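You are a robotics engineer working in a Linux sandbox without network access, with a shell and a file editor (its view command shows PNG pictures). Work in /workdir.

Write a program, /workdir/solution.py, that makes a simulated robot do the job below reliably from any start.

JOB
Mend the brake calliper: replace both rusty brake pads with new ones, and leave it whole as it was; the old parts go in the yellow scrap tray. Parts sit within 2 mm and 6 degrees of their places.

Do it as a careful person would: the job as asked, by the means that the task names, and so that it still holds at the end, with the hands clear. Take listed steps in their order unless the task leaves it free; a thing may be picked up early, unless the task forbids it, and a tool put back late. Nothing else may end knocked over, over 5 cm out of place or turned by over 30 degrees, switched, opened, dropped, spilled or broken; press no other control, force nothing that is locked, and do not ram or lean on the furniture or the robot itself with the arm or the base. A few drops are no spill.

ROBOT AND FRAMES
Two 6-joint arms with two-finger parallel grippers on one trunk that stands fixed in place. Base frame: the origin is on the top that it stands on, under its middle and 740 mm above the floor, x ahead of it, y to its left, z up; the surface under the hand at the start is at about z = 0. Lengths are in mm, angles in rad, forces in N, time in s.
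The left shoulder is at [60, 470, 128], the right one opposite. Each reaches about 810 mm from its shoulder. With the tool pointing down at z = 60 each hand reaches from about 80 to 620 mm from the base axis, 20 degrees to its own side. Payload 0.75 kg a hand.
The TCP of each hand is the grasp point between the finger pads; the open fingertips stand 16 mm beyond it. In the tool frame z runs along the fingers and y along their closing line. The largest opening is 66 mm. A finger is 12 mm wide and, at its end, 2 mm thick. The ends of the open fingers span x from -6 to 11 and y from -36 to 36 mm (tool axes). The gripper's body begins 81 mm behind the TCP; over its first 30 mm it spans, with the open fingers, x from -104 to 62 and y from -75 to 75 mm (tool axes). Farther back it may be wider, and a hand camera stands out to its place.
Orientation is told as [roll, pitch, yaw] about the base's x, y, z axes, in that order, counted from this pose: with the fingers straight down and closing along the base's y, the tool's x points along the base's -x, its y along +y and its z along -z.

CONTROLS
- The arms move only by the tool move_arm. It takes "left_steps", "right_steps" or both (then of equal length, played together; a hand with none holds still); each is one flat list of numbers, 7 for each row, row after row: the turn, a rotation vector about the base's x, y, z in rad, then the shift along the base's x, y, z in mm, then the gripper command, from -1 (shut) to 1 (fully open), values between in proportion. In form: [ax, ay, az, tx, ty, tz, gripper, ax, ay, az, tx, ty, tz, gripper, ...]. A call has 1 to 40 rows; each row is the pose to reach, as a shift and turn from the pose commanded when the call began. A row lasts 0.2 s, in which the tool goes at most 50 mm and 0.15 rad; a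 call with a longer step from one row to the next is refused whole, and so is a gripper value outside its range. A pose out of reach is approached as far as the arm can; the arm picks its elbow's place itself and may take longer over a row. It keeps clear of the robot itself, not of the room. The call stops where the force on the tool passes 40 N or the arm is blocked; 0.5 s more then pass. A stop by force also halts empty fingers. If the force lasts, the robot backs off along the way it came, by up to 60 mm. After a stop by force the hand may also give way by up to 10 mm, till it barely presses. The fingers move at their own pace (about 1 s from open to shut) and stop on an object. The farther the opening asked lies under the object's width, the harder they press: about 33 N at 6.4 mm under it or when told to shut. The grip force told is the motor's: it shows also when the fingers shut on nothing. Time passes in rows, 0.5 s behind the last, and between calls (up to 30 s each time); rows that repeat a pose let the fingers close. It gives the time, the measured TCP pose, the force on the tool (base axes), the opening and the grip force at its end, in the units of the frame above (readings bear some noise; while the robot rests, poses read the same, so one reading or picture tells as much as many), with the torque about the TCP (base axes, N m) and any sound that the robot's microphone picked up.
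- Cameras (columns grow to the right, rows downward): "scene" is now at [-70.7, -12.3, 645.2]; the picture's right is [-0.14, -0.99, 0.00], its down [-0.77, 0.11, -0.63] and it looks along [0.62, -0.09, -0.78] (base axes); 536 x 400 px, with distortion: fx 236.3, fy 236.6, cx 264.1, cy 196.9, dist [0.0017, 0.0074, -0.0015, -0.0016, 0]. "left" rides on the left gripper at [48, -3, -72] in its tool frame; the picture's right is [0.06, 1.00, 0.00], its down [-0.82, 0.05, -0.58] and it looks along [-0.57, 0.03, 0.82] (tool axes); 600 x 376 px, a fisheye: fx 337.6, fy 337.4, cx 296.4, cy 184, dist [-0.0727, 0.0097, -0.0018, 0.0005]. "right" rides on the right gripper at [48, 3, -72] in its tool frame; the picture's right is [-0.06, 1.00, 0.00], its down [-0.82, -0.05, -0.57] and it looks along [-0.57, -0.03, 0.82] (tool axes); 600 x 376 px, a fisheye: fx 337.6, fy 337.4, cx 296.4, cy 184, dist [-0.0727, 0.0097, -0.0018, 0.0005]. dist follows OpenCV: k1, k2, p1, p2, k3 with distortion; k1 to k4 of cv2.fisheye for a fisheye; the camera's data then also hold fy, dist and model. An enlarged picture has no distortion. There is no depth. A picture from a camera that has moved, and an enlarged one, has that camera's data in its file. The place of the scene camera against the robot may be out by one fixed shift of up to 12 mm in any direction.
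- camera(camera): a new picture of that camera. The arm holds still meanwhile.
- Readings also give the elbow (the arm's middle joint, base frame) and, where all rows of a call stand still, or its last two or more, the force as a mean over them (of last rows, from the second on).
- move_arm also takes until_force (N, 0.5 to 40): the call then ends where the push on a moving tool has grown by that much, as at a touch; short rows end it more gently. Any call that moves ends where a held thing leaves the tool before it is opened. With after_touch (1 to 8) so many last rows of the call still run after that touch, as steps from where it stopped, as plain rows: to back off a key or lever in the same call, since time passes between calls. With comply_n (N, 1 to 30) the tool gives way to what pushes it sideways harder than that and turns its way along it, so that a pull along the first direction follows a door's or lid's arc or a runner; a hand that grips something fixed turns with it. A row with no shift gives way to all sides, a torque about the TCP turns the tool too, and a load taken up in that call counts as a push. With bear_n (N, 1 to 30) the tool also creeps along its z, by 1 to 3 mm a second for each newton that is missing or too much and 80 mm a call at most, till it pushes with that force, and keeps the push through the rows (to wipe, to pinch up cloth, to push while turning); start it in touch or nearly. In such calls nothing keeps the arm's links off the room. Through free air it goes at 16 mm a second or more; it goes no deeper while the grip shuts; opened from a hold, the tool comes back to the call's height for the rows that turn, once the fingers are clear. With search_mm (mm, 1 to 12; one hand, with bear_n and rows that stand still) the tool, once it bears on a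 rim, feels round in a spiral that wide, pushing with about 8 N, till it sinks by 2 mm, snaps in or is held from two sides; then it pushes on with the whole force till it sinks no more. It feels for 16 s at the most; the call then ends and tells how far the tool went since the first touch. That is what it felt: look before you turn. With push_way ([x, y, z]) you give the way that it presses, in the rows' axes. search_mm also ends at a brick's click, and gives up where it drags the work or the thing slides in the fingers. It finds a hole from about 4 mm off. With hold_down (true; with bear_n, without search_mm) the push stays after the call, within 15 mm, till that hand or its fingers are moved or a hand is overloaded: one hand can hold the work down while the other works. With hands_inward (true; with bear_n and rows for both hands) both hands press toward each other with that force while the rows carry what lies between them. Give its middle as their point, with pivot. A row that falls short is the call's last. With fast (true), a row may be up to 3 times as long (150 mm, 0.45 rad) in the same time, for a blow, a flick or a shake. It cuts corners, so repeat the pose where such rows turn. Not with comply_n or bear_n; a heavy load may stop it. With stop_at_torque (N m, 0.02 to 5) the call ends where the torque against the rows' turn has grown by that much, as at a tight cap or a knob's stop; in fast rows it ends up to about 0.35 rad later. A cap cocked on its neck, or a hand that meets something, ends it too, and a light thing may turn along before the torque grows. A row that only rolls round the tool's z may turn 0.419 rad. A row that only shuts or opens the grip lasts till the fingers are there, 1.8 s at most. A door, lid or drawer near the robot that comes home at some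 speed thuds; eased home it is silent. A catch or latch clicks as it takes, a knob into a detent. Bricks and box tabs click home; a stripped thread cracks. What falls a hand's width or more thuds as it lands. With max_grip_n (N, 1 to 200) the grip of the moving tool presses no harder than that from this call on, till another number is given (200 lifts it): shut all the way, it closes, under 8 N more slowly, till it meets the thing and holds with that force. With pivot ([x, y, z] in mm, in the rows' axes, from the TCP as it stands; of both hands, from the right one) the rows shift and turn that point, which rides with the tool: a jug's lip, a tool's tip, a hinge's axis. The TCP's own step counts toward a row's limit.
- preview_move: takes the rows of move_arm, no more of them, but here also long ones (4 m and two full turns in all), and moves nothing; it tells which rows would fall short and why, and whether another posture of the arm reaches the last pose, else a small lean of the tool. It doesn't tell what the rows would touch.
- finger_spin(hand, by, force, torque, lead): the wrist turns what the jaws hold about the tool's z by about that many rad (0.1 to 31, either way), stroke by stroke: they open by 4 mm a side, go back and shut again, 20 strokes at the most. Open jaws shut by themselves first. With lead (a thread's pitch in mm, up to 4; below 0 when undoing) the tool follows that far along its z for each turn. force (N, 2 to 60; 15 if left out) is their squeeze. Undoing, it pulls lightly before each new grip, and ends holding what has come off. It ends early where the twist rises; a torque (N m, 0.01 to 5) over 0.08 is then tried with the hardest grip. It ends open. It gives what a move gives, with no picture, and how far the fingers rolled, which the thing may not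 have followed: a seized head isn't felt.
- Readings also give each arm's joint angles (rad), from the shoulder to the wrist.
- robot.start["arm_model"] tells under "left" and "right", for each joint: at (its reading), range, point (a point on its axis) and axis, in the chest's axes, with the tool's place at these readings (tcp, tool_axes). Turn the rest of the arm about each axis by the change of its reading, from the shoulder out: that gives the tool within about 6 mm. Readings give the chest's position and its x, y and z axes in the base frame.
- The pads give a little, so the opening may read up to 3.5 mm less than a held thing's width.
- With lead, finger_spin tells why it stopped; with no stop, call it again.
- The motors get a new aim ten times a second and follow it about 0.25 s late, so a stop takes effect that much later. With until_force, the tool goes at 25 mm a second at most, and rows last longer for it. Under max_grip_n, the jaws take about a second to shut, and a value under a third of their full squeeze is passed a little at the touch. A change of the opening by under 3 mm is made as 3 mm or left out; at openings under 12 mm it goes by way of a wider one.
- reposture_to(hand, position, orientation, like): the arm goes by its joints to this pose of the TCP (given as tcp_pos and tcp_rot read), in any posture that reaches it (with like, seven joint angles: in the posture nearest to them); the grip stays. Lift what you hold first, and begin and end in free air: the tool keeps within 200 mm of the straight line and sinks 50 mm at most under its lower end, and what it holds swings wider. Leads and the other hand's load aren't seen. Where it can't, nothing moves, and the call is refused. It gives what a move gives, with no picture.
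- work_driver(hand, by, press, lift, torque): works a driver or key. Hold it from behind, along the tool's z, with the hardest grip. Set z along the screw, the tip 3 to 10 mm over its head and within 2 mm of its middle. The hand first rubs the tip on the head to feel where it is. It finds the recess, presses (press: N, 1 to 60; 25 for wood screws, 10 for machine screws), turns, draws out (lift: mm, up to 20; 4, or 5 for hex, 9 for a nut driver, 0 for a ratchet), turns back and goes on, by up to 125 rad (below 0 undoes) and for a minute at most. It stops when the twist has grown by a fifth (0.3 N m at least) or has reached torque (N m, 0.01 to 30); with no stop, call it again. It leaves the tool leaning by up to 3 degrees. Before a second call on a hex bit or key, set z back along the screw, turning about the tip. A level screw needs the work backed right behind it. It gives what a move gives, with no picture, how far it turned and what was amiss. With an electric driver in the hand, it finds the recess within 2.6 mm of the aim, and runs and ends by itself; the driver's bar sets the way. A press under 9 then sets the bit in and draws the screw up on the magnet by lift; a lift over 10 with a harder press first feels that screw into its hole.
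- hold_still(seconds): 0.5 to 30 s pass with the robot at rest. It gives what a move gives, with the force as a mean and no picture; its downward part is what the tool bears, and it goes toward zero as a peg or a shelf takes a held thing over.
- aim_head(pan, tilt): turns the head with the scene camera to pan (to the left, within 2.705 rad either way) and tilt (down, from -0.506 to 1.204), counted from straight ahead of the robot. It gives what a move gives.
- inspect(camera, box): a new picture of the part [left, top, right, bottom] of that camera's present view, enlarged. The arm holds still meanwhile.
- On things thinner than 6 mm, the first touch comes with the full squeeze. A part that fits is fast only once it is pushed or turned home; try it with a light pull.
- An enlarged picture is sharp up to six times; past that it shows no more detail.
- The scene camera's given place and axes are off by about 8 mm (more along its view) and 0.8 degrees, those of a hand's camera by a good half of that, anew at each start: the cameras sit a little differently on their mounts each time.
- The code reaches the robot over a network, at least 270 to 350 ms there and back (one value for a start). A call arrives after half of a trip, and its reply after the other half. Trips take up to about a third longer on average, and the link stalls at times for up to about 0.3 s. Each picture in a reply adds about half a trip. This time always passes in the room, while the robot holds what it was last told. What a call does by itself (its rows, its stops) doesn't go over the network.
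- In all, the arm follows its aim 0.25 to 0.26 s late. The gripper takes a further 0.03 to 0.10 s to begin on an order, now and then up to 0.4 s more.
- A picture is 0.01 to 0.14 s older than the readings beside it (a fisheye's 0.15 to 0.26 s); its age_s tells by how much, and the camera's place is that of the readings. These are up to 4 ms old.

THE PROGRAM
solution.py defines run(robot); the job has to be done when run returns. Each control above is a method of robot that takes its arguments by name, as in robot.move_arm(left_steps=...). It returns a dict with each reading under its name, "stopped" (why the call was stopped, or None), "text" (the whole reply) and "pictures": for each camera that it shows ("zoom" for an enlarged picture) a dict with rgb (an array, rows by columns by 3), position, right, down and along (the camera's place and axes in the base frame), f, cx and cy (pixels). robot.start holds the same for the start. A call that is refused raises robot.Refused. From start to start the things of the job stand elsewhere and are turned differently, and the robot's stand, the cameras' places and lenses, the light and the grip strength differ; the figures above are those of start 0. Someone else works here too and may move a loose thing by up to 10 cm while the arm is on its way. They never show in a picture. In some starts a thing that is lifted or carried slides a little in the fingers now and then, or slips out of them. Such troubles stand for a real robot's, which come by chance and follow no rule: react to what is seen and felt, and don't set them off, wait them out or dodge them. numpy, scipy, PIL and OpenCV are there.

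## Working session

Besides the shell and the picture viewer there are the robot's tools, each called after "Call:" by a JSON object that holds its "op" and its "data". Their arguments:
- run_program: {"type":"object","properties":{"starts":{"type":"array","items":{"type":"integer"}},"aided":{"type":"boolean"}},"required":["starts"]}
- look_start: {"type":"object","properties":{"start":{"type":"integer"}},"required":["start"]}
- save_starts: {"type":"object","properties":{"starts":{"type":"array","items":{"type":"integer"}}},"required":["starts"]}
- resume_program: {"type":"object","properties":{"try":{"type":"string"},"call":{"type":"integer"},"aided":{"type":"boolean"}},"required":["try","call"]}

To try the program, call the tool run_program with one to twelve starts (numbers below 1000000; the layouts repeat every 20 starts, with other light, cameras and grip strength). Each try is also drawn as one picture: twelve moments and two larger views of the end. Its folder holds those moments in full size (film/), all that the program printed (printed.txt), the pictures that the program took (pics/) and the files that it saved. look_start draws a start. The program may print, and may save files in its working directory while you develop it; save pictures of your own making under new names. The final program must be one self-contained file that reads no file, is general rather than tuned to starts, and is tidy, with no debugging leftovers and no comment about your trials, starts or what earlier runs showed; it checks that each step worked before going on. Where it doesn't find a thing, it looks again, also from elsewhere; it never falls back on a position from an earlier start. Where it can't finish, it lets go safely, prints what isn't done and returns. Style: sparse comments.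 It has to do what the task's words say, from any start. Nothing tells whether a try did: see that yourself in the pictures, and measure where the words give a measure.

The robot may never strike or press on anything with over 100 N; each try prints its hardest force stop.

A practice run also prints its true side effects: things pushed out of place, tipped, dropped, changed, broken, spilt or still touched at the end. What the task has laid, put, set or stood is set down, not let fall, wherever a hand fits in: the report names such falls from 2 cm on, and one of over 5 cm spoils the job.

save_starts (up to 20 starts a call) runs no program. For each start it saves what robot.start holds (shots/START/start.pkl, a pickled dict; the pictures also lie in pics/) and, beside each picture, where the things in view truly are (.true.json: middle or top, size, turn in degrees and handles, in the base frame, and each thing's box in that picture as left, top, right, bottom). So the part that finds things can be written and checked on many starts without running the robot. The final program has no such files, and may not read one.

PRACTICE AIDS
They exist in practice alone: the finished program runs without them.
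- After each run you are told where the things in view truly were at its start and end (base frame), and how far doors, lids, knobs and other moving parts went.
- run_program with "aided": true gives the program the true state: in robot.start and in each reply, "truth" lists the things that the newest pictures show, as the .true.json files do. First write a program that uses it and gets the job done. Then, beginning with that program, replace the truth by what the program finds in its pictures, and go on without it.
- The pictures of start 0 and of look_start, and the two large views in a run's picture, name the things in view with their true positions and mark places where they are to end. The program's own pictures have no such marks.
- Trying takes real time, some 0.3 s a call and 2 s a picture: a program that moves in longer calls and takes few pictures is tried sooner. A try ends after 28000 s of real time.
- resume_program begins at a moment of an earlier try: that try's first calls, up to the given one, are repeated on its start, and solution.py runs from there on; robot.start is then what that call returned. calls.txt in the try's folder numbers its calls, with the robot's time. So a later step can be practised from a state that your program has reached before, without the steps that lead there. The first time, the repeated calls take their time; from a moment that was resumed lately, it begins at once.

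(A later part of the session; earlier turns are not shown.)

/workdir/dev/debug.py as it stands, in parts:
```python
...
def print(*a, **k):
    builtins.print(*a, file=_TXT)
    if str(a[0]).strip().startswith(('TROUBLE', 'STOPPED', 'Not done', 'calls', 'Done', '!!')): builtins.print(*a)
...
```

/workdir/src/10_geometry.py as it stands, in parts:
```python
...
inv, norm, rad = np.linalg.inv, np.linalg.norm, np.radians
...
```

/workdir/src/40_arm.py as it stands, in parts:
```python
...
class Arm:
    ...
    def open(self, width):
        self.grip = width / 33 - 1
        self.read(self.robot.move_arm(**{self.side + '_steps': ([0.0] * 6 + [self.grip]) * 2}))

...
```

View /workdir/runs/014_start57/film.png

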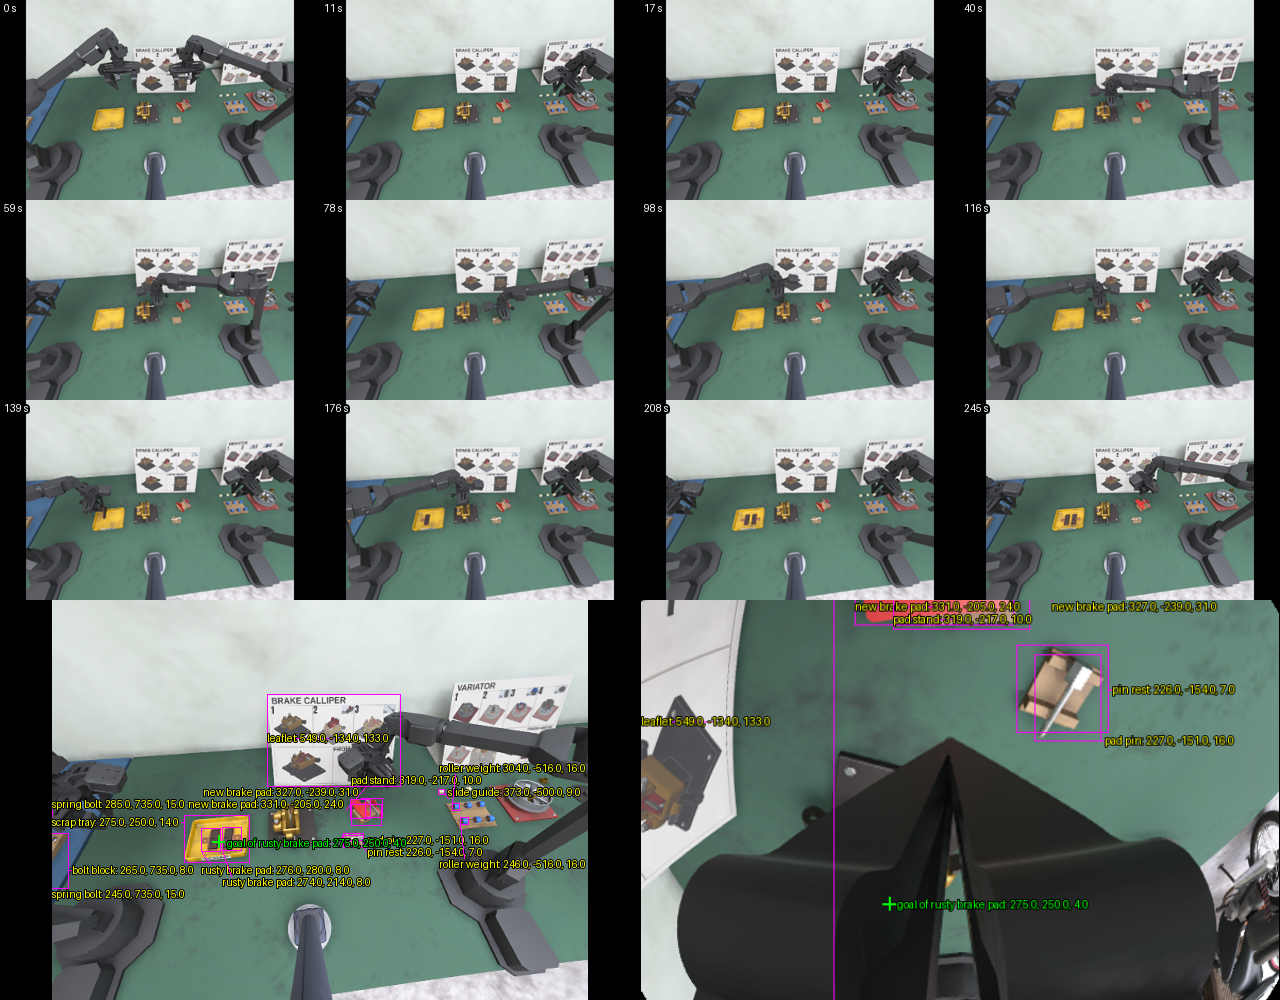

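```bash
cd /workdir && cat > dev/slides.py <<'E'
import re,glob,sys,numpy as np
np.set_printoptions(precision=1,suppress=True)
for f in sorted(glob.glob(f'runs/{sys.argv[1]}*/log.txt')):
    prev=None;out=[]
    for l in open(f):
        if l.startswith('=='): prev=None
        m=re.match(r'\s+(\d+) (.*?) [\d. ]* at .* in hand \[(.*?)\] \[(.*?)\]',l)
        if m:
            p=np.array(m[3].split(),float); r=np.array(m[4].split(),float)
            if prev is not None and (np.linalg.norm(p-prev[0])>3.5): out.append(f'{m[1]} {m[2]} {p-prev[0]}')
            prev=(p,r)
    print(f[5:-8],*out,sep=' | ')
E
python3 dev/slides.py 01[34]; awk '$1>218 && $1<236' runs/014_start47/log.txt | cut -c1-140
```

```text
013_start22
013_start31
014_start41
014_start44
014_start46 | 155 rusty pad [-0.2 -1.2 -5. ]
014_start47 | 233 new pad [-0.9 -2.1  2.9]
014_start53
014_start54
014_start55 | 49 pad pin [-0.3 -2.7  4.2] | 52 pad pin [ 0.8  3.8 -3.8]
014_start57
014_start58
014_start59
 222 r calliper True 0.58 0.58 tip [ -0.6  -9.8 108. ] F [-5.6 -8.2 -2.7] w 19.6
   222 new pad 0.61 at [  0.  -11.   71.4] [-0.1 -0.1  0.1] in hand [  0.5  -9.8 -35.3] [-13.7   0.2  -0.1]
     223 push [-0. -0. -0.] went [ 0.7  0.9 -3.5] err [0.7 0.7 1.5] F [0.  1.  2.4] w 19.6
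     224 push [-0.  -0.  -1.2] went [-0.3 -1.1 -5.9] err [ 0.4 -0.3 -0.9] F [-1.3 -0.2  2.3] w 19.6
     225 push [-0.  -0.  -0.5] went [ 0.3  0.1 -3.1] err [ 0.7 -0.3  1.9] F [0.9 1.9 5.1] w 19.6
     226 push [-0. -0. -2.] went [-0.8  0.1 -5.8] err [-0.1 -0.1 -0.8] F [-0.1  1.7  1.6] w 19.6
     227 push [-0.  -0.  -1.4] went [-0.4 -0.  -5. ] err [-0.5 -0.1  0. ] F [1.2 3.5 2.2] w 19.6
     228 push [-0.  -0.  -1.4] went [-0.3  0.1 -4.7] err [-0.8 -0.   0.3] F [-0.2  2.5  2.8] w 19.6
     229 push [-0.  -0.  -1.6] went [ 0.3  0.1 -3.6] err [-0.6  0.1  1.4] F [-0.2  2.7  4.8] w 19.6
     230 push [-0.  -0.  -2.8] went [-0.1  1.5 -0. ] err [-0.7  1.6  5. ] F [ 1.7  2.6 11.4] w 19.6
     231 push [-0.  -0.  -6.7] went [-0.1  0.1 -0. ] err [-0.8  1.7  5. ] F [-2.4 -1.8 11.9] w 19.6
     232 push [0. 0. 0.] went [ 0.1 -0.   0. ] err [ 0.1 -0.   0. ] F [0.9 3.3 4.7] w 19.6
 233 r calliper True 0.58 0.58 tip [-1.1 -7.9 76. ] F [0.9 3.3 4.7] w 19.6
   233 new pad 0.77 at [ -1.4 -11.4  41.6] [-0.5  0.8  0.7] in hand [ -0.4 -11.9 -32.4] [-14.7   1.1   0.7]
```

```bash
cd /workdir && ls && ls runs | tail -30 && wc -l src/*.py dev/*.py && cat src/10_geometry.py src/20_models.py
```

```text
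dev
pics
runs
shots
solution.py
src
src_v1
start0
010_start3
010_start9
011_start11
011_start12
011_start16
011_start5
011_start8
011_start9
012_start21
012_start22
012_start24
012_start26
012_start29
012_start31
012_start33
012_start34
012_start36
012_start38
013_start22
013_start31
014_start41
014_start44
014_start46
014_start47
014_start53
014_start54
014_start55
014_start57
014_start58
014_start59
   133 src/10_geometry.py
    58 src/20_models.py
   218 src/30_vision.py
   182 src/40_arm.py
   144 src/50_bench.py
   300 src/60_job.py
    22 dev/S.py
    55 dev/ba.py
     5 dev/build.py
    72 dev/calib.py
    18 dev/calib1.py
    42 dev/calib2.py
    23 dev/colstat.py
    66 dev/debug.py
   101 dev/geo.py
    24 dev/kin.py
    32 dev/lib0.py
    11 dev/log.py
    46 dev/model.py
    13 dev/mont.py
    23 dev/pcal.py
    25 dev/pinset.py
    22 dev/show.py
    12 dev/slides.py
     8 dev/sub.py
    17 dev/sysid.py
    12 dev/sysid2.py
    11 dev/t1.py
    12 dev/t10.py
    21 dev/t11.py
    11 dev/t12.py
    12 dev/t13.py
    20 dev/t14.py
    20 dev/t2.py
    17 dev/t20.py
    14 dev/t21.py
    20 dev/t22.py
    25 dev/t23.py
    16 dev/t24.py
    15 dev/t25.py
    21 dev/t3.py
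    22 dev/t4.py
    22 dev/t5.py
    20 dev/t6.py
    28 dev/t7.py
    11 dev/t8.py
    13 dev/t9.py
    28 dev/t_cal.py
    25 dev/t_err.py
     7 dev/t_find.py
    15 dev/t_finger.py
     7 dev/t_finger2.py
    60 dev/t_finger3.py
    11 dev/t_lay.py
    13 dev/t_play.py
    17 dev/t_rest.py
    14 dev/t_spot.py
  2232 total
"""Replace the two pads of a brake calliper.

Every part is found by fitting a 3D model to the camera pictures, and the hands are steered by those fits.
Frames are 4x4 matrices, lengths are in mm.
"""
import cv2
import numpy as np
from scipy.spatial import ConvexHull
from scipy.spatial.transform import Rotation

inv, norm, rad = np.linalg.inv, np.linalg.norm, np.radians
X, Y, Z = np.eye(3)


# ---------------------------------------------------------------- frames

def frame(R, p=(0, 0, 0)):
    T = np.eye(4)
    T[:3, :3], T[:3, 3] = R, p
    return T


def shift(*p):
    return frame(np.eye(3), np.ravel(p))


def turn(v):
    return frame(Rotation.from_rotvec(v).as_matrix())


def rotvec(T):
    return Rotation.from_matrix(T[:3, :3]).as_rotvec()


def apply(T, P):
    return np.asarray(P, float) @ T[:3, :3].T + T[:3, 3]


def unit(v):
    return v / np.maximum(norm(v, axis=-1, keepdims=True), 1e-12)


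def offset(A, B):
    """Shift and turn, in the common frame, that take A to B."""
    return np.r_[B[:3, 3] - A[:3, 3], rotvec(B @ inv(A))]


def nudge(T, d):
    return frame((turn(d[3:]) @ T)[:3, :3], T[:3, 3] + d[:3])


def heading(T):
    return np.arctan2(T[1, 0], T[0, 0])


# ---------------------------------------------------------------- models

OTHER, GREEN, IRON, BLACK, STEEL, LINING, GOLD, YELLOW, RUST, RED, WOOD, MIRROR, MASK = range(13)
# Mean and spread of log(r/g), log(g/b) and log brightness.
COLOURS = np.array([
    [0, 0, 0, 1, 1, 1],
    [-0.28, 0.13, 4.5, 0.09, 0.09, 0.7],
    [0.03, 0.02, 4.3, 0.07, 0.08, 0.55],
    [0.04, 0.10, 3.8, 0.10, 0.30, 0.45],
    [0.00, 0.03, 5.1, 0.09, 0.11, 0.6],
    [0.05, 0.05, 4.5, 0.08, 0.09, 0.8],
    [0.21, 0.70, 4.5, 0.09, 0.22, 0.8],
    [0.18, 0.95, 5.0, 0.12, 0.45, 0.6],
    [0.41, 0.36, 4.2, 0.10, 0.16, 0.7],
    [0.95, 0.12, 4.3, 0.32, 0.17, 0.8],
    [0.18, 0.26, 4.9, 0.06, 0.08, 0.6],
    [-0.08, 0.06, 4.6, 0.20, 0.15, 1.0]], np.float32)


def prism(outline, axis, lo, hi):
    outline = np.asarray(outline, float)
    return np.vstack([np.insert(outline, axis, h, 1) for h in (lo, hi)])


def box(x0, x1, y0, y1, z0, z1):
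    return prism([(x0, y0), (x1, y0), (x1, y1), (x0, y1)], 2, z0, z1)


def lathe(a, b, axis, profile, sides=24, phase=0.0):
    t = phase + np.arange(sides) * 2 * np.pi / sides
    return np.vstack([np.insert(np.c_[a + r * np.cos(t), b + r * np.sin(t)], axis, h, 1) for h, r in profile])


def mirrored(half):
    return np.vstack([half, np.multiply(half, [-1, 1])])


def rounded(hx, hy, z0, z1, r):
    ball = lathe(0, 0, 2, [(r * np.sin(a), r * np.cos(a)) for a in rad(np.arange(-90, 91, 22.5))], 16)
    return np.vstack([ball + corner for corner in box(r - hx, hx - r, r - hy, hy - r, z0 + r, z1 - r)])


class Body:
    """A union of convex solids, each (points, colour); those in `hiding` only hide what lies behind them."""

    def __init__(self, solids, hiding=()):
        self.shape, self.solids, edges = solids, [], []
        for k, (points, colour) in enumerate([*solids, *hiding]):
            hull = ConvexHull(points)
            planes = hull.equations[np.unique(hull.equations.round(4), axis=0, return_index=True)[1]]
            middle = (points.max(0) + points.min(0)) / 2
            self.solids.append((planes, colour, middle, norm(points - middle, axis=1).max()))
            for face, (corners, beside) in enumerate(zip(hull.simplices, hull.neighbors)):
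                for c, other in enumerate(beside):
                    n1, n2 = hull.equations[face, :3], hull.equations[other, :3]
                    if k < len(solids) and other > face and n1 @ n2 < 0.99999:
                        edges.append(np.r_[points[np.delete(corners, c)].ravel(), n1, n2])
        self.edges = np.array(edges)
        points = np.vstack([points for points, _ in solids])
        self.corners = box(*np.c_[points.min(0), points.max(0)].ravel())
        self.middle = self.corners.mean(0)

    def cast(self, eye, rays):
        far, colours, normals = np.full(len(rays), np.inf), np.zeros(len(rays), int), np.zeros((len(rays), 3))
        for planes, colour, middle, radius in self.solids:
            v = middle - eye
            near = np.flatnonzero(v @ v - (rays @ v) ** 2 < radius ** 2)
            slope = rays[near] @ planes[:, :3].T
            slope[np.abs(slope) < 1e-9] = 1e-9
            t = -(planes[:, :3] @ eye + planes[:, 3]) / slope
            entry = np.where(slope < 0, t, -np.inf)
            t_in, t_out = entry.max(1), np.where(slope > 0, t, np.inf).min(1)
            hit = (t_in < t_out) & (t_in > 0) & (t_in < far[near])
            k = near[hit]
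            far[k], colours[k], normals[k] = t_in[hit], colour, planes[entry[hit].argmax(1), :3]
        return far, colours, normals


def calliper_model():
    """Origin under the middle of the base plate; the pin enters along +y."""
    housing = rounded(47.2, 26, 30, 64.3, 6.9)
    solids = [(box(-64, 64, -74.1, 74.1, 0.3, 7.6), IRON),
              (lathe(-18, 40, 2, [(69, 7), (74, 7)], 6), STEEL),
              (lathe(18, 42, 2, [(68, 4), (76, 4)], 12), IRON),
              (prism(mirrored([(1.7, 40), (1.7, 61.8), (0.7, 64.4)]), 0, -38.8, 38.8), STEEL)]
    hiding = [(lathe(-18, 40, 2, [(60, 8), (69, 8)]), MASK), (box(-44, 44, -20, 20, 38, 40), OTHER),
              (box(-25, 25, -18, 18, 7, 31), IRON)]
    for s in (-1, 1):
        side, end = housing.copy(), housing.copy()
        side[:, 1] = s * np.maximum(s * side[:, 1], 14.6)
        end[:, 0] = s * np.maximum(s * end[:, 0], 42)
        solids += [(side, GOLD), (end, GOLD),
                   (lathe(0, 81, 1, [(s * 13.4, 8.55), (s * 22.55, 8.55)]), GOLD),
                   (prism(mirrored([(12, 63), (8.5, 81)]), 1, s * 13.45, s * 22.5), GOLD),
                   (lathe(s * 18, 46, 1, [(20, 16.5), (47, 16.5), (50, 13.5)]), GOLD),
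                   (lathe(s * 51.4, 47.2, 1, [(-4, 5.8), (-2, 7.8), (14.7, 7.8), (16.7, 5.8)]), GOLD)]
        solids += [(lathe(s * 53, t * 63, 2, [(7.6, 4.1), (11, 4.1)], 6), STEEL) for t in (-1, 1)]
        hiding += [(prism([(s * 44, 36), (s * 44, 54), (s * 84, 40), (s * 84, 16), (s * 70, 16)], 1, -11, -4), IRON),
                   (lathe(s * 51.4, 47.2, 1, [(16, 7), (37, 7)], 12), IRON)]
    return Body(solids, hiding)


def pad_model(colour):
    """Origin in the middle of the back's lower edge; the lining faces +y and the ear points along z."""
    solids = [(prism(mirrored([(35.2, 0), (38, 3), (38, 25), (33, 29), (10, 31)]), 1, 0, 3.6), colour),
              (prism(mirrored([(10, 25), (10, 47), (6, 51)]), 1, 0, 3.6), colour)]
    solids += [(prism([(s * 0.8, 3.6), (s * 33.4, 3.6), (s * 31.6, 8.9), (s * 0.8, 8.9)], 2, 2.4, 26), LINING)
               for s in (-1, 1)]
    return Body(solids, [(lathe(0, 41, 1, [(-0.02, 3.75), (3.62, 3.75)], 12), OTHER)])


def finger_model(opening, colour):
    """Tool axes, with the origin midway between the fingertips."""
    def part(side, near, far):
        return np.vstack([box(-4.92 - 0.366 * s, 4.92 + 0.2 * s, side * (opening / 2 - 0.14 + 0.102 * s),
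                              side * (opening / 2 + 1.56 + 0.443 * min(s, 55)), -s, -s) for s in (near, far)])
    return Body([(part(s, 0, 30), colour) for s in (-1, 1)], [(part(s, 29, 70), colour) for s in (-1, 1)])


CALLIPER, OLD_PAD, NEW_PAD = calliper_model(), pad_model(RUST), pad_model(RED)
TRAY = Body([(np.vstack([lathe(x, y, 2, [(0, 7.5), (26, 9.8), (28, 9.8)], 16)
                         for x in (-54.7, 54.7) for y in (-75.1, 75.1)]), YELLOW)])
# The pin's origin is under its head, and it points along +y.
PIN = Body([(lathe(0, 0, 1, [(-16, 6.95), (0, 6.95)], 6, np.pi / 2), MIRROR),
            (lathe(0, 0, 1, [(0, 2.5), (43, 2.5), (47, 1)], 12), STEEL)])
STAND = Body([(box(-26, 26, -40, 40, 0, 6), WOOD)]
             + [(box(-26, 26, y0, y1, 6, 19.7), WOOD) for y0, y1 in ((-40, -30), (-20, 20), (30, 40))])
REST = Body([(box(-20, 20, -26, 26, 0, 4), WOOD), (box(-20, 20, -23.7, -15.7, 4, 10.5), WOOD),
             (box(-20, 20, 12.3, 20.3, 4, 14), WOOD)])

EAR, HEAD, POINT = np.array([(0, 1.8, 37), (0, -10, 0), (0, 47, 0)])
HALF_TURN = turn(Z * np.pi)
PIN_SEAT = shift(0, -22.5, 81)
PIN_ON_REST = shift(0, -12, 17.4)
PAD_SEATS = [T @ shift(0, -10.8, 40) @ turn(X * -0.02) for T in (np.eye(4), HALF_TURN)]
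STAND_SLOTS = [T @ shift(0, -29.25, 6.3) @ turn(X * -0.05) for T in (np.eye(4), HALF_TURN)]
```

```bash
cd /workdir && cat src/30_vision.py src/40_arm.py
```

```text
# ---------------------------------------------------------------- vision

def features(rgb, blur=1.0):
    x = np.log(cv2.GaussianBlur(rgb.astype(np.float32), (0, 0), blur) + 10)
    return np.dstack([x[..., 0] - x[..., 1], x[..., 1] - x[..., 2], x.mean(2)])


def likeness(F, colour):
    c = COLOURS[colour]
    return np.exp(-0.5 * np.sum(((F - c[..., :3]) / c[..., 3:]) ** 2, -1))


def sample(image, uv):
    uv = uv.astype(np.float32)
    return cv2.remap(image, uv[..., 0], uv[..., 1], cv2.INTER_LINEAR, borderMode=cv2.BORDER_REPLICATE)


class Picture:
    def __init__(self, data, tint=0.0):
        self.data, self.rgb = data, np.asarray(data['rgb'])
        self.size = np.array(self.rgb.shape[1::-1])
        self.focal = np.array([data['f'], data.get('fy', data['f'])])
        self.centre = np.array([data['cx'], data['cy']])
        axes = np.array([data['right'], data['down'], data['along']]).T
        self.pose = frame(Rotation.from_matrix(axes).as_matrix(), data['position'])
        self.features = features(self.rgb) - np.float32(tint)
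        self.aim, self.maps = np.eye(4), {}

    def map(self, colour):
        if colour not in self.maps:
            self.maps[colour] = np.sqrt(likeness(self.features, colour))
        return self.maps[colour]

    def tint(self):
        """The camera's colour cast, judged by the green bench."""
        bench = self.features[likeness(self.features, GREEN) > 0.3]
        return np.r_[np.median(bench[:, :2], 0) - COLOURS[GREEN, :2], 0] if len(bench) > 2000 else np.zeros(3)

    def project(self, P):
        xy = P[..., :2] / np.maximum(P[..., 2:], 1e-3)
        r = np.maximum(norm(xy, axis=-1, keepdims=True), 1e-9)
        if self.data.get('model') == 'fisheye':
            xy = xy / r * np.arctan(r) * np.polyval(np.r_[self.data['dist'][::-1], 1], np.arctan(r) ** 2)
        elif 'dist' in self.data:
            k1, k2, p1, p2, k3 = self.data['dist']
            xy = xy * (np.polyval([k3, k2, k1, 1], r * r) + 2 * (xy @ [p2, p1])[..., None]) + r * r * [p2, p1]
        return self.centre + self.focal * xy

    def rays(self, uv):
        uv = np.asarray(uv, float)
        xy = (uv - self.centre) / self.focal
        for _ in range(25 if 'dist' in self.data else 0):
            miss = (uv - self.project(np.insert(xy, 2, 1, -1))) / self.focal
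            grow = 1 + 0.5 * np.sum(xy * xy, -1, keepdims=True) if self.data.get('model') == 'fisheye' else 1
            xy = xy + miss * grow
        return unit(np.insert(xy, 2, 1, -1))

    def inside(self, uv, margin=3):
        return np.all((uv > margin) & (uv < self.size - 1 - margin), -1)


def cast(scene, rays):
    """Distance, colour and normal of what each ray meets in a list of (body, pose in the camera's frame)."""
    far, colours, normals = np.full(len(rays), 1e4), np.zeros(len(rays), int), np.zeros((len(rays), 3))
    for body, T in scene:
        R = T[:3, :3]
        t, c, n = body.cast(-R.T @ T[:3, 3], rays @ R)
        k = t < far
        far[k], colours[k], normals[k] = t[k], c[k], n[k] @ R.T
    return far, colours, normals


def outline(body, T, others, count=700, gap=0.25):
    """Points on the body's visible edges, with the way across each and the colours on its two sides."""
    E = body.edges
    front1, front2 = (np.sum(E[:, k:k + 3] * (inv(T)[:3, 3] - E[:, :3]), 1) > 0 for k in (6, 9))
    E = E[(front1 != front2) | (front1 & (np.sum(E[:, 6:9] * E[:, 9:], 1) < 0.8))]
    span = E[:, 3:6] - E[:, :3]
    ends = np.cumsum(norm(span, axis=1))
    at = np.arange(0.2, ends[-1], max(0.5, ends[-1] / count / 2))
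    k = np.searchsorted(ends, at)
    along = unit(span[k])
    P = E[k, 3:6] - along * (ends[k] - at)[:, None]
    Q = apply(T, P)
    across = unit(np.cross(Q, along @ T[:3, :3].T))
    scene = [(body, T), *others]
    (t1, c1, n1), (t2, c2, n2) = (cast(scene, unit(Q + s * gap * across)) for s in (-1, 1))
    distance = norm(Q, axis=1)
    seen = (np.maximum(t1, t2) > distance - 1) & (np.abs(np.minimum(t1, t2) - distance) < 4) & (Q[:, 2] > 20)
    crease = (np.abs(t1 - t2) > 4) | (np.sum(n1 * n2, 1) < 0.8)
    seen &= ((c1 != c2) | crease & (c1 != YELLOW)) & (c1 != MASK) & (c2 != MASK)
    return P[seen], along[seen], (across @ T[:3, :3])[seen], np.c_[c1, c2][seen]


def match_edges(pic, T, edges, reach):
    """For each model point, the likeliest picture edge within `reach` mm."""
    uv = pic.project(apply(T, edges[0]))
    P, along, across, colours = (e[pic.inside(uv)] for e in edges)
    if len(P) < 12:
        return None
    uv = pic.project(apply(T, P))
    tangent = unit(pic.project(apply(T, P + 0.1 * along)) - uv)
    step = (pic.project(apply(T, P + 0.1 * across)) - uv) * 10
    normal = tangent[:, ::-1] * [-1, 1]
    scale = np.median(np.abs(np.sum(step * normal, 1)))
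    normal *= np.sign(np.sum(step * normal, 1))[:, None]
    pixels = max(reach * scale, 2.0)
    pitch = max(0.5, pixels / 20)
    side = int(np.ceil(2.5 / pitch))
    s = np.arange(-int(pixels / pitch) - side, int(pixels / pitch) + side + 1) * pitch
    line = uv[:, None] + s[:, None] * normal[:, None]
    image = cv2.GaussianBlur(np.sqrt(pic.rgb / np.float32(255)), (0, 0), max(0.8, pitch))
    profile = sum(sample(image, line + k * tangent[:, None]) for k in (-1.5, 0, 1.5)) / 3
    slope = norm(np.gradient(profile, axis=1), axis=2) / min(pitch, 1)
    F = sample(pic.features, line)
    own1, own2 = likeness(F, colours[:, :1]), likeness(F, colours[:, 1:])
    fit1 = np.where(colours[:, :1] == OTHER, 1 - 0.8 * own2, own1)[:, :-2 * side]
    fit2 = np.where(colours[:, 1:] == OTHER, 1 - 0.8 * own1, own2)[:, 2 * side:]
    before, here, after = (slope[:, side + k:len(s) - side + k] for k in (-1, 0, 1))
    s = s[side:-side]
    quality = ((here >= before) & (here > after)) * np.clip(here / 0.04 - 0.15, 0, 1)
    quality = quality * np.sqrt(np.minimum(2 * fit1 + 0.02, 1) * np.minimum(2 * fit2 + 0.02, 1))
    best = np.arange(len(P)), (quality * (1 + 4 * np.minimum(here, 0.1)) * np.exp(-(s / pixels) ** 2)).argmax(1)
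    bend = np.minimum(before - 2 * here + after, -1e-6)[best]
    found = s[best[1]] + pitch * np.clip(0.5 * (before - after)[best] / bend, -0.5, 0.5)
    return P, uv + found[:, None] * normal, normal, quality[best], pixels


def fit(pic, body, T, others=(), reaches=(4, 2.5, 1.5, 0.8, 0.5), spread=(20, 0.2), guess=None):
    """Refine a pose in the camera's frame. Also returns the share of edges found and the pose's covariance."""
    centred = shift(body.middle)
    guess = (T if guess is None else guess) @ centred
    prior = np.repeat(spread, 6 // len(spread)) ** -2.0
    for reach in reaches:
        matched = match_edges(pic, T, outline(body, T, others), reach)
        if matched is None:
            return T, 0.0, np.diag(1 / prior)
        P, target, normal, quality, pixels = matched
        C, P = T @ centred, P - body.middle

        def miss(pose):
            return np.sum((pic.project(apply(pose, P)) - target) * normal, 1)

        for k in range(6):
            r = miss(C)
            J = np.array([(miss(C @ nudge(np.eye(4), d)) - r) / d.sum() for d in np.diag([1e-3] * 3 + [1e-5] * 3)]).T
            width = max(pixels * 0.6 * 0.75 ** k, 0.6)
            w = quality / (1 + (r / width) ** 2) ** 2 / (2 * width) ** 2
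            drift = offset(np.eye(4), inv(guess) @ C)
            covariance = inv(J.T @ (J * w[:, None]) + np.diag(prior))
            C = C @ nudge(np.eye(4), -covariance @ (J.T @ (w * r) + prior * drift))
        T = C @ inv(centred)
        share = np.mean((np.abs(miss(C)) < 0.5 * pixels) & (quality > 0.25))
    return T, share, covariance


def search(pic, body, T, others=(), reach=20, grid=48, steps=33):
    """Slide the model across the picture, by up to `reach` mm, to where its colours agree best."""
    def lattice(margin):
        ends = uv.min(0) - margin, uv.max(0) + margin
        return np.stack(np.meshgrid(*np.linspace(*np.clip(ends, -0.15 * pic.size, 1.15 * pic.size), grid).T), -1)

    uv, middle = pic.project(apply(T, body.corners)), apply(T, body.middle)
    border, pixels = 0.1 * np.ptp(uv, axis=0).max(), reach * pic.focal[0] / norm(middle)
    points, window = lattice(border).reshape(-1, 2), lattice(border + pixels)
    far, colours, _ = cast([(body, T)], pic.rays(points))
    on = (colours != OTHER) & (colours != MASK)
    around = (cv2.dilate(on.reshape(grid, grid).astype(np.uint8), np.ones((7, 7))).ravel() > 0) & (far > 1e3)
    if on.sum() < 10 or middle[2] < 20 or np.any(window[-1, -1] < window[0, 0] + 5):
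        return T, -1.0
    free = (cast(others, pic.rays(window.reshape(-1, 2)))[0] > np.median(far[on])).reshape(grid, grid)
    free = np.float32(free & pic.inside(window, 0))
    steps = np.linspace(-pixels, pixels, steps)
    shifts = np.stack(np.meshgrid(steps, steps), -1).reshape(-1, 2)

    def agreement(colour, k):
        if not k.any():
            return 0
        at = shifts[:, None] + points[k]
        seen = sample(free, (at - window[0, 0]) / (window[1, 1] - window[0, 0]))
        return np.mean(seen * (sample(pic.map(colour), at) - 0.35), 1)

    weights = {colour: np.sqrt(np.sum(colours == colour)) for colour in np.unique(colours[on])}
    score = sum(w * (agreement(c, colours == c) - 0.7 * agreement(c, around)) for c, w in weights.items())
    score = score / sum(weights.values()) - 0.02 * np.sum((shifts / pixels) ** 2, 1)
    start = np.clip(pic.project(middle), 0, pic.size)
    a, b = pic.rays([start, start + shifts[score.argmax()]])
    return turn(np.cross(a, b)) @ T, score.max()


def on_level(pic, directions, height):
    """Where rays of the camera meet a level plane."""
    d = directions @ pic.pose[:3, :3].T
    return pic.pose[:3, 3] + d * (height - pic.pose[2, 3]) / np.minimum(d[..., 2:], -1e-3)


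def search_level(pic, body, pose, turns, others=(), reach=20):
    """The best (score, pose) among poses turned about the vertical and shifted along the bench."""
    middle, found = apply(pose, body.middle), []
    for angle in turns:
        turned = shift(middle) @ turn(Z * angle) @ shift(-middle) @ pose
        T, score = search(pic, body, inv(pic.pose) @ turned, others, reach, grid=32, steps=15)
        found.append((score, shift(on_level(pic, apply(T, body.middle), middle[2]) - middle) @ turned))
    return max(found, key=lambda f: f[0])


def blobs(pic, body, pose, colour, others):
    """The pose, shifted to each place within the arms' range that shows the body's main colour."""
    middle = apply(pose, body.middle)
    size = np.ptp(body.corners, axis=0).max() * pic.focal[0] / pic.pose[2, 3]
    like = cv2.GaussianBlur(pic.map(colour), (0, 0), size / 5)
    peaks = (like == cv2.dilate(like, np.ones((int(size / 2) + 1,) * 2))) & (like > 0.1)
    rays = pic.rays(np.argwhere(peaks)[np.argsort(-like[peaks]), ::-1])
    P = on_level(pic, rays, middle[2])
    wanted = (P[:, 0] > -60) & (P[:, 0] < 560) & (np.abs(P[:, 1]) < 500) & (cast(others, rays)[0] > 5e3)
    return [shift(p - middle) @ pose for p in P[wanted][:8]]


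# ---------------------------------------------------------------- arms

TIP = shift(3.5, 0, 16)
DOWN = frame(np.diag([-1.0, 1, -1]))
DEAD_BAND = np.array([4.5, 8.5, 6.8, 0.7, 0.7, 3.5]) / 1000
STIFFNESS = np.array([65, 200, 270, 80, 100, 12]) * 1000.0  # N mm / rad


class Trouble(Exception):
    pass


class Lost(Trouble):
    def __init__(self, thing):
        super().__init__(f'the {thing.name} is not where it was')
        self.thing = thing


def upright(lean=0.0):
    """Fingers down and closing along x, the hand leaning towards its camera on the -y side."""
    return turn(X * lean) @ turn(Z * np.pi / 2) @ DOWN


class Arm:
    """Poses are those of the fingertips, corrected by the joint offsets learnt from the pictures."""

    def __init__(self, robot, side):
        self.robot, self.side, start = robot, side, robot.start
        model = start['arm_model'][side]
        chest = frame(np.transpose(start['chest axes']), start['chest position'])
        self.joints = [k for k, axis in enumerate(model['axis']) if np.any(axis)]
        self.zero, self.limits, points, axes = (np.array(model[key], float)[self.joints]
                                                for key in ('at', 'range', 'point', 'axis'))
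        self.points, self.axes = apply(chest, points), unit(axes @ chest[:3, :3].T)
        self.tool = chest @ frame(Rotation.from_matrix(np.transpose(model['tool_axes'])).as_matrix(), model['tcp'])
        self.bias, self.lag, self.strain, self.grip = np.zeros(6), np.zeros(6), np.zeros(6), 1.0
        self.read(start)
        self.lens = Picture(start['pictures'][side])
        self.tint = self.lens.tint()
        self.stated_mount = self.mount = inv(self.forward(self.q)[0]) @ self.lens.pose
        self.outward = 1 if side == 'left' else -1
        self.calibrate(self.lens)

    def forward(self, q):
        T, axes, points = np.eye(4), [], []
        for axis, point, R in zip(self.axes, self.points,
                                  Rotation.from_rotvec(self.axes * (q - self.zero)[:, None]).as_matrix()):
            axes.append(T[:3, :3] @ axis)
            points.append(apply(T, point))
            T = T @ frame(R, point - R @ point)
        T = T @ self.tool @ TIP
        return T, np.c_[np.cross(axes, T[:3, 3] - points), axes].T

    def solve(self, goal, q):
        for _ in range(60):
            T, J = self.forward(q)
            step = np.linalg.lstsq(J, offset(T, goal), rcond=None)[0]
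            q = q + step * min(1, 0.3 / max(np.abs(step).max(), 1e-9))
            if np.abs(step).max() < 1e-6:
                return q
        return None

    def reaches(self, goal, margin=0.08):
        wrist = apply(goal, [0, 0, -216]) - self.points[1]
        waist = np.arctan2(wrist[1], wrist[0])
        roll = (waist - heading(goal @ DOWN) + np.pi) % (2 * np.pi) - np.pi
        q = self.solve(goal, np.array([-self.outward * waist, 0.3, 1.2, 0, 1.6, -self.outward * roll]))
        return q is not None and q[2] > 0.4 and abs(q[3]) < 1.5 and q[4] > 0.35 and np.all(
            (q > self.limits[:, 0] + margin) & (q < self.limits[:, 1] - margin))

    def read(self, reply):
        def value(name):
            return reply[f'{self.side}_{name}']
        tcp = frame(Rotation.from_euler('xyz', value('tcp_rot')).as_matrix(), value('tcp_pos')) @ DOWN
        rough = np.array(value('joint angles'))[self.joints]
        fine = self.solve(tcp @ TIP, rough)
        self.q = rough if fine is None else fine
        self.opening, self.force = value('grip_width'), np.array(value('wrist_force'))
        self.heard = str(reply.get('heard', ''))

    @property
    def pose(self):
        return self.forward(self.q + self.bias)[0]

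    def send(self, poses, lags, learn):
        origin = self.forward(self.q + self.lag)[0] @ inv(TIP)
        rows = [np.r_[np.roll(offset(origin, self.forward(q + lag)[0] @ inv(TIP)), 3), self.grip]
                for q, lag in zip(poses, lags)]
        reply = self.robot.move_arm(**{self.side + '_steps': np.ravel(rows).tolist()})
        self.read(reply)
        if reply['stopped']:
            self.lag, self.strain = np.zeros(6), np.zeros(6)
            raise Trouble(reply['stopped'])
        self.lag = lags[-1] + poses[-1] - self.q
        self.lag += learn * (np.clip(self.lag, -DEAD_BAND, DEAD_BAND) - self.lag)

    def move(self, *goals, speed=30, eager=1.0, push=None):
        """Straight lines through the goals. Each joint's command leads by its friction and its share of the push."""
        here, q, lag, poses, lags = self.pose, self.q, self.lag, [], []
        slack = np.clip(lag - self.strain, -DEAD_BAND, DEAD_BAND)
        strain = np.zeros(6) if push is None else push @ self.forward(q)[1][:3] / STIFFNESS
        for goal in goals:
            d = offset(here, goal)
            count = int(max(norm(d[:3]) / speed, norm(d[3:]) / 0.09, np.abs(slack + strain - lag).max() / 0.025)) + 1
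            for k in range(1, count + 1):
                ahead = self.solve(nudge(here, d * k / count), q + self.bias)
                if ahead is None:
                    raise Trouble(f'the {self.side} hand cannot reach {goal[:3, 3].round()}')
                step, q = ahead - self.bias - q, ahead - self.bias
                slack = slack + (np.sign(step) * DEAD_BAND - slack) * eager * np.minimum(np.abs(step) / 0.002, 1)
                lag = lag + np.clip(slack + strain - lag, -0.04, 0.04)
                poses.append(q)
                lags.append(lag)
            here = goal
        self.strain = strain
        # A miss in free air is sag, and is made up for from then on; after a short move it is partly scatter.
        learn = 0 if push is not None else 1 if np.abs(q - self.q).max() > 0.15 else 0.6
        for k in range(0, len(poses), 40):
            self.send(poses[k:k + 40], lags[k:k + 40], learn)

    def settle(self, goal, within=0.8, point=(0, 0, 0), speed=30):
        """Move until `point` of the hand is within so many mm of where the goal puts it."""
        for attempt in range(12):
            error = norm(apply(goal, point) - apply(self.pose, point))
            if error < within * (1 + attempt / 12) and norm(offset(self.pose, goal)[3:]) < within / 50:
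                return
            if attempt and (self.force[2] > 14 or norm(self.force) > 27):
                raise Trouble(f'the {self.side} hand met something')
            self.move(goal, speed=speed, eager=max(1 - 0.2 * attempt, 0.4))

    def press(self, goal, way, limit, watch=None, step=5, until=None):
        """Advance along a line to goal(), pushing harder while held back. Returns the distance that is left."""
        def left():
            return (goal()[:3, 3] - self.pose[:3, 3]) @ way

        force, before = 0.0, left()
        for _ in range(40):
            if before < 0.5 or force > limit or self.force @ way < -32:
                break
            self.move(shift(way * (step - before)) @ goal(), speed=1.7, push=way * force)
            if until and until in self.heard:
                break
            if watch and force > 7:
                watch()
            force, before = max(force + 0.8 * (step - before + left()), 0), left()
            if before < 4:
                limit = min(limit, force + 5)
        self.move(self.pose, push=np.zeros(3))
        return left()

    def open(self, width):
        self.grip = width / 33 - 1
        self.read(self.robot.move_arm(**{self.side + '_steps': ([0.0] * 6 + [self.grip]) * 2}))

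    def camera(self, bias):
        return self.forward(self.q + bias)[0] @ self.mount

    def look(self, points):
        """An enlarged picture of the given places."""
        uv = self.lens.project(apply(inv(self.camera(self.bias)), points))
        half = np.clip(np.ptp(uv, axis=0).max() / 2, 60, self.lens.size[1] / 2)
        middle = np.clip((uv.min(0) + uv.max(0)) / 2, half, self.lens.size - half)
        reply = self.robot.inspect(camera=self.side, box=[int(v) for v in (*(middle - half), *(middle + half))])
        pic = Picture(reply['pictures']['zoom'], self.tint)
        pic.aim = inv(self.forward(self.q)[0] @ self.stated_mount) @ pic.pose
        pic.pose = self.camera(self.bias) @ pic.aim
        return pic

    def calibrate(self, pic):
        """Find the camera's true place on the hand from its view of the fingertips; True once two views agree."""
        fingers, stated = finger_model(self.opening, BLACK), inv(self.stated_mount @ pic.aim)
        fits = []
        for scale in (0.9, 1, 1.1):
            T = shift(apply(stated, fingers.middle) * (scale - 1)) @ stated
            T = search(pic, fingers, T, reach=14)[0]
            T = frame(stated[:3, :3], apply(T, fingers.middle) - stated[:3, :3] @ fingers.middle)
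            fits.append(fit(pic, fingers, T, (), (4, 2.5, 1.5, 0.8, 0.5), (10, 0.004), guess=stated))
        T, share, _ = max(fits, key=lambda f: f[1])
        before, self.mount = self.mount, inv(pic.aim @ T)
        return share > 0.55 and norm(offset(before, self.mount)[:3]) < 2.5
```

```bash
cd /workdir && cat src/50_bench.py
```

```text
# ---------------------------------------------------------------- what is where

class Thing:
    def __init__(self, name, body, colour, on=None, at=None):
        self.name, self.body, self.colour, self.on, self.at = name, body, colour, on, at

    @property
    def known(self):
        return self.on.known if isinstance(self.on, Thing) else self.at is not None

    @property
    def pose(self):
        return self.at if self.on is None else self.on.pose @ self.at

    def put(self, on, pose):
        self.on, self.at = on, pose if on is None else inv(on.pose) @ pose

    def corners(self):
        return apply(self.pose, self.body.corners)


class Bench:
    """Keeps the things' places and the arms' joint offsets in one Kalman filter."""

    def __init__(self, robot):
        self.robot = robot
        self.left, self.right = self.arms = Arm(robot, 'left'), Arm(robot, 'right')
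        self.tray, self.calliper = Thing('scrap tray', TRAY, YELLOW), Thing('calliper', CALLIPER, GOLD)
        self.stand, self.rest = Thing('pad stand', STAND, WOOD), Thing('pin rest', REST, WOOD)
        self.pin = Thing('pad pin', PIN, STEEL, self.calliper, PIN_SEAT)
        self.old = [Thing('rusty pad', OLD_PAD, RUST, self.calliper, T) for T in PAD_SEATS]
        self.new = [Thing('new pad', NEW_PAD, RED, self.stand, T) for T in STAND_SLOTS]
        self.fixtures, self.parts = [self.tray, self.calliper, self.stand, self.rest], [self.pin, *self.old, *self.new]
        self.head_error = Thing('head camera', None, None, at=np.eye(4))
        self.slots = {item: slice(6 * k, 6 * k + 6)
                      for k, item in enumerate([*self.arms, self.head_error, *self.fixtures])}
        self.covariance = np.diag(np.r_[np.tile(rad([1, 1, 1, 2.5, 2.5, 2.5]), 2), 15, 15, np.zeros(28)] ** 2)
        self.last_seen_from = {arm: arm.q for arm in self.arms}
        self.tint = Picture(robot.start['pictures']['scene']).tint()

    def carried(self, holder):
        return [part for part in self.parts if part.on is holder]

    def scene(self, pic, without=()):
        bodies = [(t.body, t.pose) for t in self.fixtures + self.parts if t.known and t not in without]
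        bodies += [(finger_model(arm.opening, MASK), arm.pose) for arm in self.arms]
        return [(body, inv(pic.pose) @ pose) for body, pose in bodies]

    def whole(self, thing):
        """What to look for: the stand is sought together with its pads."""
        parts = self.carried(thing) if thing is self.stand else []
        solids = [(apply(t.at, points), colour) for t in parts for points, colour in t.body.shape]
        return [thing, *parts], Body(thing.body.shape + solids) if parts else thing.body

    def place(self, thing, pose, by_head=False):
        """Start afresh with a thing; a place from the head camera shares that camera's error."""
        thing.put(None, self.head_error.at @ pose if by_head else pose)
        if thing in self.slots:
            k, head, C = self.slots[thing], self.slots[self.head_error], self.covariance
            C[k] = C[head] * by_head
            C[:, k] = C[:, head] * by_head
            C[k, k] += np.diag([6 if by_head else 30] * 2 + [1.5, 0.002, 0.002, 0.15]) ** 2

    def spot(self, thing, overview, lying=(np.eye(4),)):
        """Find a thing on the bench with the head camera."""
        group, body = self.whole(thing)
        others = self.scene(overview, group)
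        found = [search_level(overview, body, pose, rad(np.arange(0, 360, 30)), others)
                 for T in lying for pose in blobs(overview, body, T, thing.colour, others)]
        for score, pose in sorted(found, key=lambda f: -f[0])[:3]:
            uv = overview.project(apply(inv(overview.pose) @ pose, body.corners))
            half = np.maximum((0.8 * np.ptp(uv, axis=0) / overview.size).max(), 1 / 12) * overview.size
            middle = np.clip(uv.mean(0), half, overview.size - half)
            reply = self.robot.inspect(camera='scene', box=[int(v) for v in (*(middle - half), *(middle + half))])
            pic = Picture(reply['pictures']['zoom'], self.tint)
            others, fits = self.scene(pic, group), []
            for quarter in range(4):
                score, T = search_level(pic, body, pose, rad(np.arange(-40, 41, 10) + 90 * quarter), others, 14)
                T, share, _ = fit(pic, body, inv(pic.pose) @ T, others, (8, 6, 4, 2.5, 1.5), (15, 0.05))
                fits.append((share + score, share, pic.pose @ T))
            _, share, T = max(fits, key=lambda f: f[0])
            if share > 0.55:
                middle = apply(pose, body.middle)
                level = turn(Z * heading(T @ inv(pose))) @ frame(pose[:3, :3]) @ shift(-body.middle)
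                self.place(thing, shift(on_level(pic, apply(inv(pic.pose) @ T, body.middle), middle[2])) @ level, True)
                return True
        return False

    def update(self, arm, pic, thing, seen, noise):
        a, t = self.slots[arm], self.slots[thing]
        self.covariance[a, a] += np.diag((0.006 * (arm.q - self.last_seen_from[arm])) ** 2 + 0.001 ** 2)
        self.last_seen_from[arm] = arm.q

        def miss(x):
            expected = inv(arm.camera(arm.bias + x[a]) @ pic.aim) @ nudge(thing.pose, x[t])
            return offset(np.eye(4), inv(expected @ centred) @ seen @ centred)

        centred = shift(self.whole(thing)[1].middle)
        x, noise = np.zeros(len(self.covariance)), 4 * noise + np.diag(np.repeat([0.2, 0.003], 3) ** 2)
        for _ in range(2):
            r, H = miss(x), np.zeros((6, len(x)))
            for k in np.r_[a, t]:
                H[:, k] = (r - miss(x + 1e-5 * np.eye(len(x))[k])) / 1e-5
            gain = self.covariance @ H.T @ inv(H @ self.covariance @ H.T + noise)
            x = gain @ (r + H @ x)
        self.covariance -= gain @ H @ self.covariance
        for item, k in self.slots.items():
            if isinstance(item, Arm):
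                item.bias = item.bias + x[k]
            elif item.known:
                item.at = nudge(item.at, x[k])
        pic.pose = arm.camera(arm.bias) @ pic.aim

    def track(self, arm, pic, thing):
        """Refit a fixture in a hand's picture; False if it isn't about where it was."""
        group, body = self.whole(thing)
        others, expected = self.scene(pic, group), inv(pic.pose) @ thing.pose
        T, share, noise = fit(pic, body, expected, others, (3, 2, 1.2, 0.7, 0.5), (5, 0.04))
        if share < 0.6:
            wide = search(pic, body, expected, others, 25)[0]
            wide = fit(pic, body, wide, others, (10, 7, 5, 3, 2, 1.2, 0.7, 0.5), (15, 0.08))
            T, share, noise = max((T, share, noise), (wide[0], wide[1] - 0.03, wide[2]), key=lambda f: f[1])
        if share < (0.38 if thing is self.calliper else 0.48):
            return False
        if thing is not self.calliper and norm(offset(expected, T)[:3]) > 4:
            self.place(thing, thing.pose)
        self.update(arm, pic, thing, T, noise)
        return True

    def measure(self, pic, part, guesses=()):
        """The refitted pose of a pad or the pin, from where it was or else from the guesses."""
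        others, expected = self.scene(pic, [part, self.tray]), inv(pic.pose) @ part.pose
        sight, best = unit(apply(expected, part.body.middle)), (None, 0.0)
        for depth in (0, -3, 3) if part is self.pin else (0,):
            T, share, _ = fit(pic, part.body, shift(sight * depth) @ expected, others, (3, 2, 1.2, 0.7, 0.5), (3, 0.05))
            best = max(best, (T, share - 0.01 * abs(depth)), key=lambda f: f[1])
        for guess in (part.pose, *guesses):
            if best[1] < 0.6:
                T = search(pic, part.body, inv(pic.pose) @ guess, others, 12, steps=17)[0]
                T, share, _ = fit(pic, part.body, T, others, (6, 4, 3, 2, 1.2, 0.7, 0.5), (8, 0.2))
                best = max(best, (T, share - 0.1), key=lambda f: f[1])
        return pic.pose @ best[0] if best[1] > 0.42 else None
```

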